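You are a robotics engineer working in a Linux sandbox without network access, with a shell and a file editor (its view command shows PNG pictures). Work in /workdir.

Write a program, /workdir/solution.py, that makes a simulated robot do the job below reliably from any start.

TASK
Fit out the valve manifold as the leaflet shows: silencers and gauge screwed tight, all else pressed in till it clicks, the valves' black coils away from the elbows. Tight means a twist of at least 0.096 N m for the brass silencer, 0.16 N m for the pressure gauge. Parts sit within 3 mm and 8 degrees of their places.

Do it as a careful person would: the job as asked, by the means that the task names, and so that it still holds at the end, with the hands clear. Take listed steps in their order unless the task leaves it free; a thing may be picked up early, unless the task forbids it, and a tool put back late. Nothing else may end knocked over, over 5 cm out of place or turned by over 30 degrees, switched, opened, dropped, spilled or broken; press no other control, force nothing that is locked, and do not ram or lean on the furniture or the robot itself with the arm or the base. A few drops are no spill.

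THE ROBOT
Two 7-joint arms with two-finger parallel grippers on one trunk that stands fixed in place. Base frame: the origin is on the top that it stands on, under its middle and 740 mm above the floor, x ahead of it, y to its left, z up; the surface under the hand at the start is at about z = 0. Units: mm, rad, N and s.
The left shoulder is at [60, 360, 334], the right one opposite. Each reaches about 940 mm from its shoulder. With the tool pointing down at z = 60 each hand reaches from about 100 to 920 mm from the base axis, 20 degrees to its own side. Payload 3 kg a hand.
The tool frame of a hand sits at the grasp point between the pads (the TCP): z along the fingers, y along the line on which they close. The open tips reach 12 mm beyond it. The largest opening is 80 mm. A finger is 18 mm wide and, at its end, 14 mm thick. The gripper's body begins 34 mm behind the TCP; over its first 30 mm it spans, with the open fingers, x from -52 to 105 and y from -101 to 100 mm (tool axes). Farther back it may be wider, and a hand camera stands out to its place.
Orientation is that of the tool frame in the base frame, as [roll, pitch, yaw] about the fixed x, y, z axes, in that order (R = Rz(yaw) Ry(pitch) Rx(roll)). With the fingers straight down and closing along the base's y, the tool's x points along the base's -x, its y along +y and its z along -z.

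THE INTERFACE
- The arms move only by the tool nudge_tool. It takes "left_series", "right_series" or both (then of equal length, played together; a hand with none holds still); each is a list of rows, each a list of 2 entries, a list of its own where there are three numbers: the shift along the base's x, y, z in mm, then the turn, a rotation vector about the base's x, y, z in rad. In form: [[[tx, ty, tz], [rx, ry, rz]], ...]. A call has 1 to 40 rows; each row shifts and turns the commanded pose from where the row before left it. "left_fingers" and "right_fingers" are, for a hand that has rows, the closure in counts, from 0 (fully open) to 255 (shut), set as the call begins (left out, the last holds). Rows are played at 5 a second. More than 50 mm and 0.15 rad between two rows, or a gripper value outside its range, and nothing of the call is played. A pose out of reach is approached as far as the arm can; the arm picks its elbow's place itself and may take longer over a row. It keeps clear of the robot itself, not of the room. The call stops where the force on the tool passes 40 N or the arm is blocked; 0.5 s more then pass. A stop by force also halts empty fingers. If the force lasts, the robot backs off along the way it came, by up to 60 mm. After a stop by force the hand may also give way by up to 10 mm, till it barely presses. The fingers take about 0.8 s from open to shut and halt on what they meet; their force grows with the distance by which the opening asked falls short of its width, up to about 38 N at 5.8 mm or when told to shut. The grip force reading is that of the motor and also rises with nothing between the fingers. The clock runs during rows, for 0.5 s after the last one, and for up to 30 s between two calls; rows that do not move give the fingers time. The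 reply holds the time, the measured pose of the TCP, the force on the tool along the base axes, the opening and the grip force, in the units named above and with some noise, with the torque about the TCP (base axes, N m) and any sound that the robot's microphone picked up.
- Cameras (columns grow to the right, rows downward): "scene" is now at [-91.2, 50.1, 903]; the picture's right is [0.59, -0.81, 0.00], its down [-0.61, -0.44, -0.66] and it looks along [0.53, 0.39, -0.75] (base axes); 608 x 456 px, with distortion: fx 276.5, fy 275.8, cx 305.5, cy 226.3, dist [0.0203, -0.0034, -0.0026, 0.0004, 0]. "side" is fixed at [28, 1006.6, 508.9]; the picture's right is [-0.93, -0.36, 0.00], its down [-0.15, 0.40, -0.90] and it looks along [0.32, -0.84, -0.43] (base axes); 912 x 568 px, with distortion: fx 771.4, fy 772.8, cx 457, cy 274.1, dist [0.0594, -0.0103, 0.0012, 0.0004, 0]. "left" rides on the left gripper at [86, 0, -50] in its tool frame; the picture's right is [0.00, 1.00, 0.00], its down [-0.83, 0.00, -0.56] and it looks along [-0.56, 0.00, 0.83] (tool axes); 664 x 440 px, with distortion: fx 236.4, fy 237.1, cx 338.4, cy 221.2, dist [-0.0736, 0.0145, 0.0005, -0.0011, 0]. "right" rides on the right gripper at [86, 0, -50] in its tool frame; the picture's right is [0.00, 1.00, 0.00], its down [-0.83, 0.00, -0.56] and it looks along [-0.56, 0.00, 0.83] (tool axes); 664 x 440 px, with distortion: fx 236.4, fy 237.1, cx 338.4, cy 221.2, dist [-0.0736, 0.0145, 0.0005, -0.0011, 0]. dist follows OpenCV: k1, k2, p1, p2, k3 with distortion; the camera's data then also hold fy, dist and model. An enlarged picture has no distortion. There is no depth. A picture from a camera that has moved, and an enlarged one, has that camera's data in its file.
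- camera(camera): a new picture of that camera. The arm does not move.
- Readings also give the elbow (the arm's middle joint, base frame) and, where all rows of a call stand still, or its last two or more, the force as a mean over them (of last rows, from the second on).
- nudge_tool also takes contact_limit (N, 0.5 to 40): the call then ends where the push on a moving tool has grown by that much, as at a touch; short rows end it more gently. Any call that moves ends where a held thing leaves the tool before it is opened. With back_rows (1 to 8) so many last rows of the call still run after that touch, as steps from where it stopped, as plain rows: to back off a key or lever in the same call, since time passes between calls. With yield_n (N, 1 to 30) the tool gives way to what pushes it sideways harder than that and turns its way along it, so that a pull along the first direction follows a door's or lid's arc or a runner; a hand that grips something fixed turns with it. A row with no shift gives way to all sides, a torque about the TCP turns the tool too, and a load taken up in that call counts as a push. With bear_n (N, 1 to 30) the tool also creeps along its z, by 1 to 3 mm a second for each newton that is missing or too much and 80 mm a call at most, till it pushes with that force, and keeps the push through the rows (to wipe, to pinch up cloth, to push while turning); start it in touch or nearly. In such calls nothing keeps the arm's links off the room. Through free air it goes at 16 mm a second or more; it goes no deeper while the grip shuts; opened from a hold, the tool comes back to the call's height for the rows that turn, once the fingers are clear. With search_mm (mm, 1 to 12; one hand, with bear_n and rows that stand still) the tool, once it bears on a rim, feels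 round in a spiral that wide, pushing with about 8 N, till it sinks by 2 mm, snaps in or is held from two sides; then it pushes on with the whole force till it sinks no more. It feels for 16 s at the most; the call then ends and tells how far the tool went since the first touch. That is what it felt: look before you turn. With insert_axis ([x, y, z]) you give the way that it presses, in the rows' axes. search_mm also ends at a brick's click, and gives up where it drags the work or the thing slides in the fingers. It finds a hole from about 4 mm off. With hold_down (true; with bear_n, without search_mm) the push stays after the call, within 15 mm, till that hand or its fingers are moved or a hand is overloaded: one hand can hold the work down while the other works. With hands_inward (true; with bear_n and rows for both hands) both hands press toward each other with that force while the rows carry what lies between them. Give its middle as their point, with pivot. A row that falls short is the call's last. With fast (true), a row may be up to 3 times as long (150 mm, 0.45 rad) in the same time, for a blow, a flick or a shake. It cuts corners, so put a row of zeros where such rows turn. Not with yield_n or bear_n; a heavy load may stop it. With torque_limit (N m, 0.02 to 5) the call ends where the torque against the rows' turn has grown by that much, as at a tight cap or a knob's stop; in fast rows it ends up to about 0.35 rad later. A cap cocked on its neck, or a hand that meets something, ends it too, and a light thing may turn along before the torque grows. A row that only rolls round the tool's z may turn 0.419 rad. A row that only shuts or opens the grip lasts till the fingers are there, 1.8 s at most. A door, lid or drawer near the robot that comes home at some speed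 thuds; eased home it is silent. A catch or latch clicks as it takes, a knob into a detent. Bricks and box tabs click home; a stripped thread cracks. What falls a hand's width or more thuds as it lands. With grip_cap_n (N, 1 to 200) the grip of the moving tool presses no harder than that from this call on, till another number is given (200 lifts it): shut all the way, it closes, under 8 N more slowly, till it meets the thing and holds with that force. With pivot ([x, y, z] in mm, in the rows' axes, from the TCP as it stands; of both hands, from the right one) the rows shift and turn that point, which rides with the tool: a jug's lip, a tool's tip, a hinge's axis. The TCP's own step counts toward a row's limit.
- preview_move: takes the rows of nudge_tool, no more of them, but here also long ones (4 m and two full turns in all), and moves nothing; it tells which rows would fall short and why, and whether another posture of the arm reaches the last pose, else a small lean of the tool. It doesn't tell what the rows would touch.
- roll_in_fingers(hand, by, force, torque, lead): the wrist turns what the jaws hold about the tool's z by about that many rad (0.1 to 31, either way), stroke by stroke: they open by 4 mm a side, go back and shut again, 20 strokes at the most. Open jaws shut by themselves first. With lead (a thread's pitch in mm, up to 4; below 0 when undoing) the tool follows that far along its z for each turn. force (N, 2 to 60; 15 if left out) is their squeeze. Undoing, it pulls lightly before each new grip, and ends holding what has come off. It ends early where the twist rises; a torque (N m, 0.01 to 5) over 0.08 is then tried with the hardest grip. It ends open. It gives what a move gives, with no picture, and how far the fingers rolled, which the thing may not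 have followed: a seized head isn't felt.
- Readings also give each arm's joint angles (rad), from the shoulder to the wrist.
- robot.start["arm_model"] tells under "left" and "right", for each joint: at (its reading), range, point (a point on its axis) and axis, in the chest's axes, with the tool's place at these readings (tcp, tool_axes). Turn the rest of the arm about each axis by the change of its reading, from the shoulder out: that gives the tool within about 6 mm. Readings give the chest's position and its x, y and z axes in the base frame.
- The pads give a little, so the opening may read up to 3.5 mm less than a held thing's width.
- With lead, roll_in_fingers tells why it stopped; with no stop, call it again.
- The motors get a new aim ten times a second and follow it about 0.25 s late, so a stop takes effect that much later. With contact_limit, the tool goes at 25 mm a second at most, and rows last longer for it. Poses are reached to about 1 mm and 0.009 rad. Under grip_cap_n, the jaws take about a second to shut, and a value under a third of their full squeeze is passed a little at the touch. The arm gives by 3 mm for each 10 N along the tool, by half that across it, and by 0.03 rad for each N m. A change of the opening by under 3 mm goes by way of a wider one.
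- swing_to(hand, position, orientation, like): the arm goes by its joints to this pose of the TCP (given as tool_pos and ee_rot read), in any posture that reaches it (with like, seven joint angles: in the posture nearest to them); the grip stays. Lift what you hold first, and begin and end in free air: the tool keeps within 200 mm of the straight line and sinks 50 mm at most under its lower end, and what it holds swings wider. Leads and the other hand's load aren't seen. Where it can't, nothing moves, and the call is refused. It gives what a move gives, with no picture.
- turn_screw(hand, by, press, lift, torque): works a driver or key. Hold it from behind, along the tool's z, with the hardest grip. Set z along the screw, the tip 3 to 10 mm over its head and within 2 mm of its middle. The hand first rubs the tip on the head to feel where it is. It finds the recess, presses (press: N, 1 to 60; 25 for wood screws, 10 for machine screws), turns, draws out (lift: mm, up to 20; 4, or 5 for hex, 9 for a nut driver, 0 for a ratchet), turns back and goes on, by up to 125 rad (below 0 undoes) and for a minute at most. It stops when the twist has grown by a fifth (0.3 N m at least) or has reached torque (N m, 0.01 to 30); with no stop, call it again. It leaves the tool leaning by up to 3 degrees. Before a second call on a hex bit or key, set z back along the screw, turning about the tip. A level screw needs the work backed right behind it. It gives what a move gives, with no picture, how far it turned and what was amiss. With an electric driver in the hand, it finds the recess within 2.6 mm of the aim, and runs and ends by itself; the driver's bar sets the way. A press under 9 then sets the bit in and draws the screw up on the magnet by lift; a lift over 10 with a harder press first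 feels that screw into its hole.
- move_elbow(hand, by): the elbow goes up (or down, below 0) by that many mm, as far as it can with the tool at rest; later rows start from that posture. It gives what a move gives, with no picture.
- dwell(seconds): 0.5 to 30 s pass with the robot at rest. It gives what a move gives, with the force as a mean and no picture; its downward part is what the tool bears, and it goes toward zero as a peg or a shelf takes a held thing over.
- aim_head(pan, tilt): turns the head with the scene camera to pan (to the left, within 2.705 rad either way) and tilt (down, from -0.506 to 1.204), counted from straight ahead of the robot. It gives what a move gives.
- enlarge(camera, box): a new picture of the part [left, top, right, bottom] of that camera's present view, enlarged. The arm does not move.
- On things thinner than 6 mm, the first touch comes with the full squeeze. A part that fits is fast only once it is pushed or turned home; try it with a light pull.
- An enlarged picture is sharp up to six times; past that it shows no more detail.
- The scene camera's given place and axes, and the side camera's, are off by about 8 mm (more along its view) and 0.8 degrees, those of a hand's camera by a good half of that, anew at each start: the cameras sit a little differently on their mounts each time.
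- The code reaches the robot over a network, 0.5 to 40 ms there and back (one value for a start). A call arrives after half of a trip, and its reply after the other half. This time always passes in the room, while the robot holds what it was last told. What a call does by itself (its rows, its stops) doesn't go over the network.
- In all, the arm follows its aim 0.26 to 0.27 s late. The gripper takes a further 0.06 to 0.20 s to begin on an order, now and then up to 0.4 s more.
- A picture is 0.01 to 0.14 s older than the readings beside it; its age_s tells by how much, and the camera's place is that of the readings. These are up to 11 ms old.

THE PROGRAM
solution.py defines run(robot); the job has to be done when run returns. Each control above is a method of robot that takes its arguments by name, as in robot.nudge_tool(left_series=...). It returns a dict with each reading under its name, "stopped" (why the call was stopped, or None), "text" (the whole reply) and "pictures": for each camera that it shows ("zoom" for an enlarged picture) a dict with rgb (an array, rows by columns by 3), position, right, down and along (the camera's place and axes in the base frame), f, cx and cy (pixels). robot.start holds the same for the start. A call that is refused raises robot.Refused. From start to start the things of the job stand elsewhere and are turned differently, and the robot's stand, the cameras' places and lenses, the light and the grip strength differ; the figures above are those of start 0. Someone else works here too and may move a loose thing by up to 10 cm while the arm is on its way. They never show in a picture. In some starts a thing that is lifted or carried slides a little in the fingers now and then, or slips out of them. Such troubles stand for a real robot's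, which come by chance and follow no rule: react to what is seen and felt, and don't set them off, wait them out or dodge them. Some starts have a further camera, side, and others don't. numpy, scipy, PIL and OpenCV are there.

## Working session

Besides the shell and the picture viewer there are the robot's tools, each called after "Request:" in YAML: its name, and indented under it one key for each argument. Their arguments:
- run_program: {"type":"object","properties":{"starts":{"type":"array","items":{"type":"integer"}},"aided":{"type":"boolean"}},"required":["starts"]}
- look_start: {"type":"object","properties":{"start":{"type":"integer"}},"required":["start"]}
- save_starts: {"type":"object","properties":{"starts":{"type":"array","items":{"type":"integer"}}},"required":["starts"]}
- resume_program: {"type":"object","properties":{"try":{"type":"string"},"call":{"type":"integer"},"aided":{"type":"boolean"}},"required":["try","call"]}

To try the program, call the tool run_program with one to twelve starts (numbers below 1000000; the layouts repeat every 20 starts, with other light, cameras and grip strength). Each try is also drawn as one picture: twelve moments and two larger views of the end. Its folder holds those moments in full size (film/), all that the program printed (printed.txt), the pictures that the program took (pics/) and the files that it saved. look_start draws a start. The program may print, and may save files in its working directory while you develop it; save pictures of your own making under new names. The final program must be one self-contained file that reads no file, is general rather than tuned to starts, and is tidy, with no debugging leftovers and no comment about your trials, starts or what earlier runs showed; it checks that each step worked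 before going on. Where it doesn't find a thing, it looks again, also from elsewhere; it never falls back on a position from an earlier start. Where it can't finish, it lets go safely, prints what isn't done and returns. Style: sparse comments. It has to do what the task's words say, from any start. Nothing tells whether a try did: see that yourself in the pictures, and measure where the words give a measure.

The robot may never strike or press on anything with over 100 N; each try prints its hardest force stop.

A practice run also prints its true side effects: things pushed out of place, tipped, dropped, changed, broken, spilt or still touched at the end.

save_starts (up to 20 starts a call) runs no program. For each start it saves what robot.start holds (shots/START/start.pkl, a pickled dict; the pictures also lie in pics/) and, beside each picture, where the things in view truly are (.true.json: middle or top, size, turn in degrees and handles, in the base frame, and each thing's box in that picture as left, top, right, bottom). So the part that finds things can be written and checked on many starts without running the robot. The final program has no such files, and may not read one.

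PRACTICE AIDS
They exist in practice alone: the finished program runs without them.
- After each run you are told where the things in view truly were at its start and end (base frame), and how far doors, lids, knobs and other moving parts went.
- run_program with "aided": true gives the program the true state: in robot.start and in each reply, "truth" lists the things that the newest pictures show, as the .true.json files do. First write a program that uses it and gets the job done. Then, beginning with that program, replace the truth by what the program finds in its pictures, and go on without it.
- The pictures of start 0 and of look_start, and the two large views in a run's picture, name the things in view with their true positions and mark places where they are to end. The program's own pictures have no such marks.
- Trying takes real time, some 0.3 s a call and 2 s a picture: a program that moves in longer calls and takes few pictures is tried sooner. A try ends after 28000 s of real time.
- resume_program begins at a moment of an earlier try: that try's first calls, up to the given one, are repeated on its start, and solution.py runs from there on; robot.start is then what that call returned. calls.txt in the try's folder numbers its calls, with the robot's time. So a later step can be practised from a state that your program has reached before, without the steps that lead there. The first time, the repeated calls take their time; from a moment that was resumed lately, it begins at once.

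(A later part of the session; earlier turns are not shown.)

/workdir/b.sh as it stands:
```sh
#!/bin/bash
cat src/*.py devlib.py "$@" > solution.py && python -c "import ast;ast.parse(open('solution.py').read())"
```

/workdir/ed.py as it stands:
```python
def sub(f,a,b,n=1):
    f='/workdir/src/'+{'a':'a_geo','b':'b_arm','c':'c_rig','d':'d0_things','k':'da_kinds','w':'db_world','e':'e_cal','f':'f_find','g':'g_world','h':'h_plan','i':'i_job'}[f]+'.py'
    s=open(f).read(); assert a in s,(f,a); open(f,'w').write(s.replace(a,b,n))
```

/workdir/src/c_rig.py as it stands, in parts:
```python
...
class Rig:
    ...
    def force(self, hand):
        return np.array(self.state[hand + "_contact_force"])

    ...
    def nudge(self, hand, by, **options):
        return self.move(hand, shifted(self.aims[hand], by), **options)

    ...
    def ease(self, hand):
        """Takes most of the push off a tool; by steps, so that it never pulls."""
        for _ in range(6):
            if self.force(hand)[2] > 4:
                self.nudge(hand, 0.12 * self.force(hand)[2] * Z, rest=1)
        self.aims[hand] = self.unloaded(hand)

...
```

```bash
cd /workdir && grep -v "swing dev\|hints" runs/033_start1/debug.txt | cut -c1-190 | tail -52; diff -rq src /tmp/src_030
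```

```text
108 #40 plate [250.   150.23  26.  ] 0.11
164 #42  seen elbow [316.  324.1  19.2] t0.4 y91 ERR[-0.   0.1  0.2] t0 y91 1.63 2
174 #44  seen elbow [330.9 160.8  19.4] t0.2 y161 ERR[-0.1 -0.2  0.4] t0 y161 1.65 2
187 #46  seen elbow [459.1 -50.5   7.5] t69.3 y160 ERR[ 0.1 -0.5  0.5] t69 y122 1.66 2
206 #46 [c88] pick elbow [330.9 160.8  19.4] t0.2 y161 ERR[-0.1 -0.2  0.4] t0 y161 right 0.03 14 27.00 0.23 False False
221 #47 [c92]  hover 1.59 [-0.4  0.2 -0.  -0.1  0.   0.1]
239 #49    held 1.39 1.40 [-0.6  0.5  0.9  0.1 -0.2  0.1] [-0.6  0.5  0.9  0.3 -0.5  0.6]
239 #49 [c102] held elbow [332.1 160.4  84.9] t0.2 y161 ERR[ 1.1 -0.6 -0.1] t0 y161 1.39 13.20
239 #49 [c102] onward 0.01 inf
239 #49 [c102] insert right 0.01 23.00 0.30 [ 1.16  0.12 17.1 ]
257 #50 [c108]  glance 1.31 1.39 [-0.3  0.   0.2 -0.  -0.  -0.1]
262 #50       call 111 nudge_tool right [216.9, 214.1, 55.6] [-0.1, -0.8, 0.0] [-0.04, 0.02, -0.02] 13.20 {'stopped': "stopped in row 7 (right hand): the force on the tool changed by as much
262 #50 [c111]  lowered 1.50 [-0.1 -0.8  0. ]
266 #50 [c112]  searched 8.90 [-0.3 -2.2  7.5] [-0.8 -0.3  5.1 -0.   0.1  0.2] {'yield_n': 1}
271 #50       call 113 nudge_tool right [216.4, 213.0, 42.7] [-1.9, -0.5, 18.2] [-0.04, 0.07, -0.02] 13.20 {'heard': 'snap'}
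271 #50 [c113]  pressed [-1.9 -0.5 18.2] -0.40 True
279 #50 [c119]  eased [1.8 6.6 2.5] -0.30
285 #51 [c123]  judged elbow [212.9 212.1  30.7] t0.0 y10 ERR[-0.1  0.1 -0.3] t0 y10 1.58 -0.33 [False False] True
313 #53 [c138] pick elbow [316.  324.1  19.2] t0.4 y91 ERR[-0.   0.1  0.2] t0 y91 right 0.32 14 27.00 0.37 False False
323 #54 [c142]  hover 1.52 [ 0.2 -0.5 -0.1  0.   0.  -0. ]
347 #56    held 1.22 1.22 [ 0.5  0.4 -0.1  0.4 -0.1  0.2] [ 0.5  0.4 -0.1  0.6 -0.2  0.2]
347 #56 [c153] held elbow [315.8 323.7  86.6] t0.8 y91 ERR[-0.2 -0.3  0.6] t1 y91 1.22 12.80
347 #56 [c153] onward 0.29 inf
347 #56 [c153] insert right 0.29 23.00 0.50 [ 0.56 -0.23 16.56]
367 #57 [c159]  glance 1.22 1.32 [ 0.3  0.1 -0.2 -0.2 -0.1  0. ]
372 #57       call 162 nudge_tool right [216.7, 106.0, 55.5] [-0.1, -0.7, 0.1] [-0.01, 0.01, 0.01] 12.80 {'stopped': "stopped in row 6 (right hand): the force on the tool changed by as much 
372 #57 [c162]  lowered 1.06 [-0.1 -0.7  0.1]
375 #57 [c163]  searched 8.36 [-1.1 -2.1  8.1] [-0.4 -0.3  5.6 -0.2  0.  -0.2] {'yield_n': 1}
380 #57       call 164 nudge_tool right [216.1, 104.9, 42.8] [-1.5, -1.0, 19.7] [-0.06, 0.04, -0.01] 12.80 {'heard': 'snap'}
380 #57 [c164]  pressed [-1.5 -1.  19.7] 0.24 True
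384 #57 [c168]  eased [0.5 4.8 3.3] 0.24
389 #58 [c172]  judged elbow [213.  104.3  31.5] t0.0 y10 ERR[-0.   0.3  0.5] t1 y10 1.14 0.54 [False  True] True
399 #60 [c176]  judged elbow [213.3 104.3  31.2] t0.0 y10 ERR[0.3 0.3 0.2] t1 y10 1.32 0.17 [False  True] True
408 #62  seen elbow [213.1 104.6  31.3] t1.8 y10 ERR[0.1 0.6 0.3] t1 y10 1.55 2
411 #62 [c180] pick elbow [213.1 104.6  31.3] t1.8 y10 ERR[0.1 0.6 0.3] t1 y10 right 0.67 14 27.00 1.76 False False
423 #63 [c184]  hover 1.17 [-0.6 -0.1 -0.  -0.  -0.1  0. ]
429 #63       call 188 nudge_tool right [216.2, 103.8, 77.3] [-0.3, 0.0, -0.4] [0.02, 0.01, 0.02] 13.50 {'heard': 'pop'}
440 #65    held 1.31 1.30 [-0.3 -0.2  0.3  0.4 -0.6 -0. ] [-0.3 -0.2  0.2  0.6 -0.8 -0.1]
440 #65 [c194] held elbow [212.6 104.   85.5] t1.3 y10 ERR[0.6 0.  0.5] t1 y10 1.31 13.50
440 #65 [c194] onward 0.20 inf
440 #65 [c194] insert right 0.20 23.00 0.64 [ 0.38 -0.13 16.15]
452 #66 [c199]  glance 1.19 1.23 [ 0.1  0.  -0.  -0.1 -0.   0.1]
457 #66       call 202 nudge_tool right [216.7, 105.9, 54.8] [-0.6, 0.2, 1.3] [-0.02, 0.01, -0.01] 13.20 {'stopped': "stopped in row 6 (right hand): the force on the tool changed by as much 
457 #66 [c202]  lowered 1.35 [-0.6  0.2  1.3]
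460 #66 [c203]  searched 8.75 [-0.4 -0.1  7.4] [ 0.3  0.   5.2 -0.   0.1 -0.1] {'yield_n': 1}
466 #66       call 204 nudge_tool right [216.5, 104.9, 41.9] [-0.4, -2.2, 19.5] [-0.1, 0.07, 0.0] 13.20 {'heard': 'snap'}
466 #66 [c204]  pressed [-0.4 -2.2 19.5] -0.25 True
474 #66 [c209]  eased [2.2 3.8 3.2] -0.25
480 #67 [c213]  judged elbow [212.8 104.6  30.9] t0.0 y1 ERR[-0.2 -0.4 -0.1] t0 y0 1.16 -0.07 [False False] True
Files src/b_arm.py and /tmp/src_030/b_arm.py differ
Files src/c_rig.py and /tmp/src_030/c_rig.py differ
Files src/g_world.py and /tmp/src_030/g_world.py differ
Files src/h_plan.py and /tmp/src_030/h_plan.py differ
Files src/i_job.py and /tmp/src_030/i_job.py differ
```

```bash
cd /workdir && python - <<'EOF'
from ed import sub
sub('c','''                self.nudge(hand, 0.12 * self.force(hand)[2] * Z, rest=1)''','''                self.nudge(hand, 0.45 * self.GIVE * self.force(hand), rest=1)''')
EOF
./b.sh
grep -h TROUBLE runs/029_start*/debug.txt runs/030_start*/debug.txt | sed 's/.*TROUBLE //' | cut -c1-70 | sort | uniq -c | sort -rn; grep -c TROUBLE runs/029_start*/debug.txt runs/030_start*/debug.txt | tr '\n' ' '
(python mock.py 32 28 > /tmp/mA.txt 2>&1 &) ; python mock.py 56 37 > /tmp/mB.txt 2>&1; sleep 45; cat /tmp/mA.txt /tmp/mB.txt
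```

```text
     17 the arm would not swing there 
     14 no free way for the arm 
     10 there is no room for the hand 
      6 the part is not seen clearly in the fingers 
      5 the part has slipped out of the fingers 
      2 the hand did not get there: None 
      1 the part did not go into its hole 
      1 the fingers met something 
      1 the arm cannot get there 
      1 stopped (right hand): the held thing left the tool; the commanded pose
      1 stopped (left hand): the held thing left the tool; the commanded pose 
      1 stopped (left hand): the force on the tool passed its limit at 40 N (t
runs/029_start48/debug.txt:7 runs/029_start49/debug.txt:1 runs/029_start53/debug.txt:0 runs/029_start54/debug.txt:0 runs/029_start55/debug.txt:3 runs/029_start56/debug.txt:30 runs/029_start57/debug.txt:2 runs/030_start42/debug.txt:1 runs/030_start50/debug.txt:4 runs/030_start52/debug.txt:5 runs/030_start58/debug.txt:3 runs/030_start59/debug.txt:1 runs/030_start61/debug.txt:3 runs/030_start76/debug.txt:0 
Still running in the background as job /tmp/bash_jobs.1000/fd497d8aeff8 (pid 17519).
```

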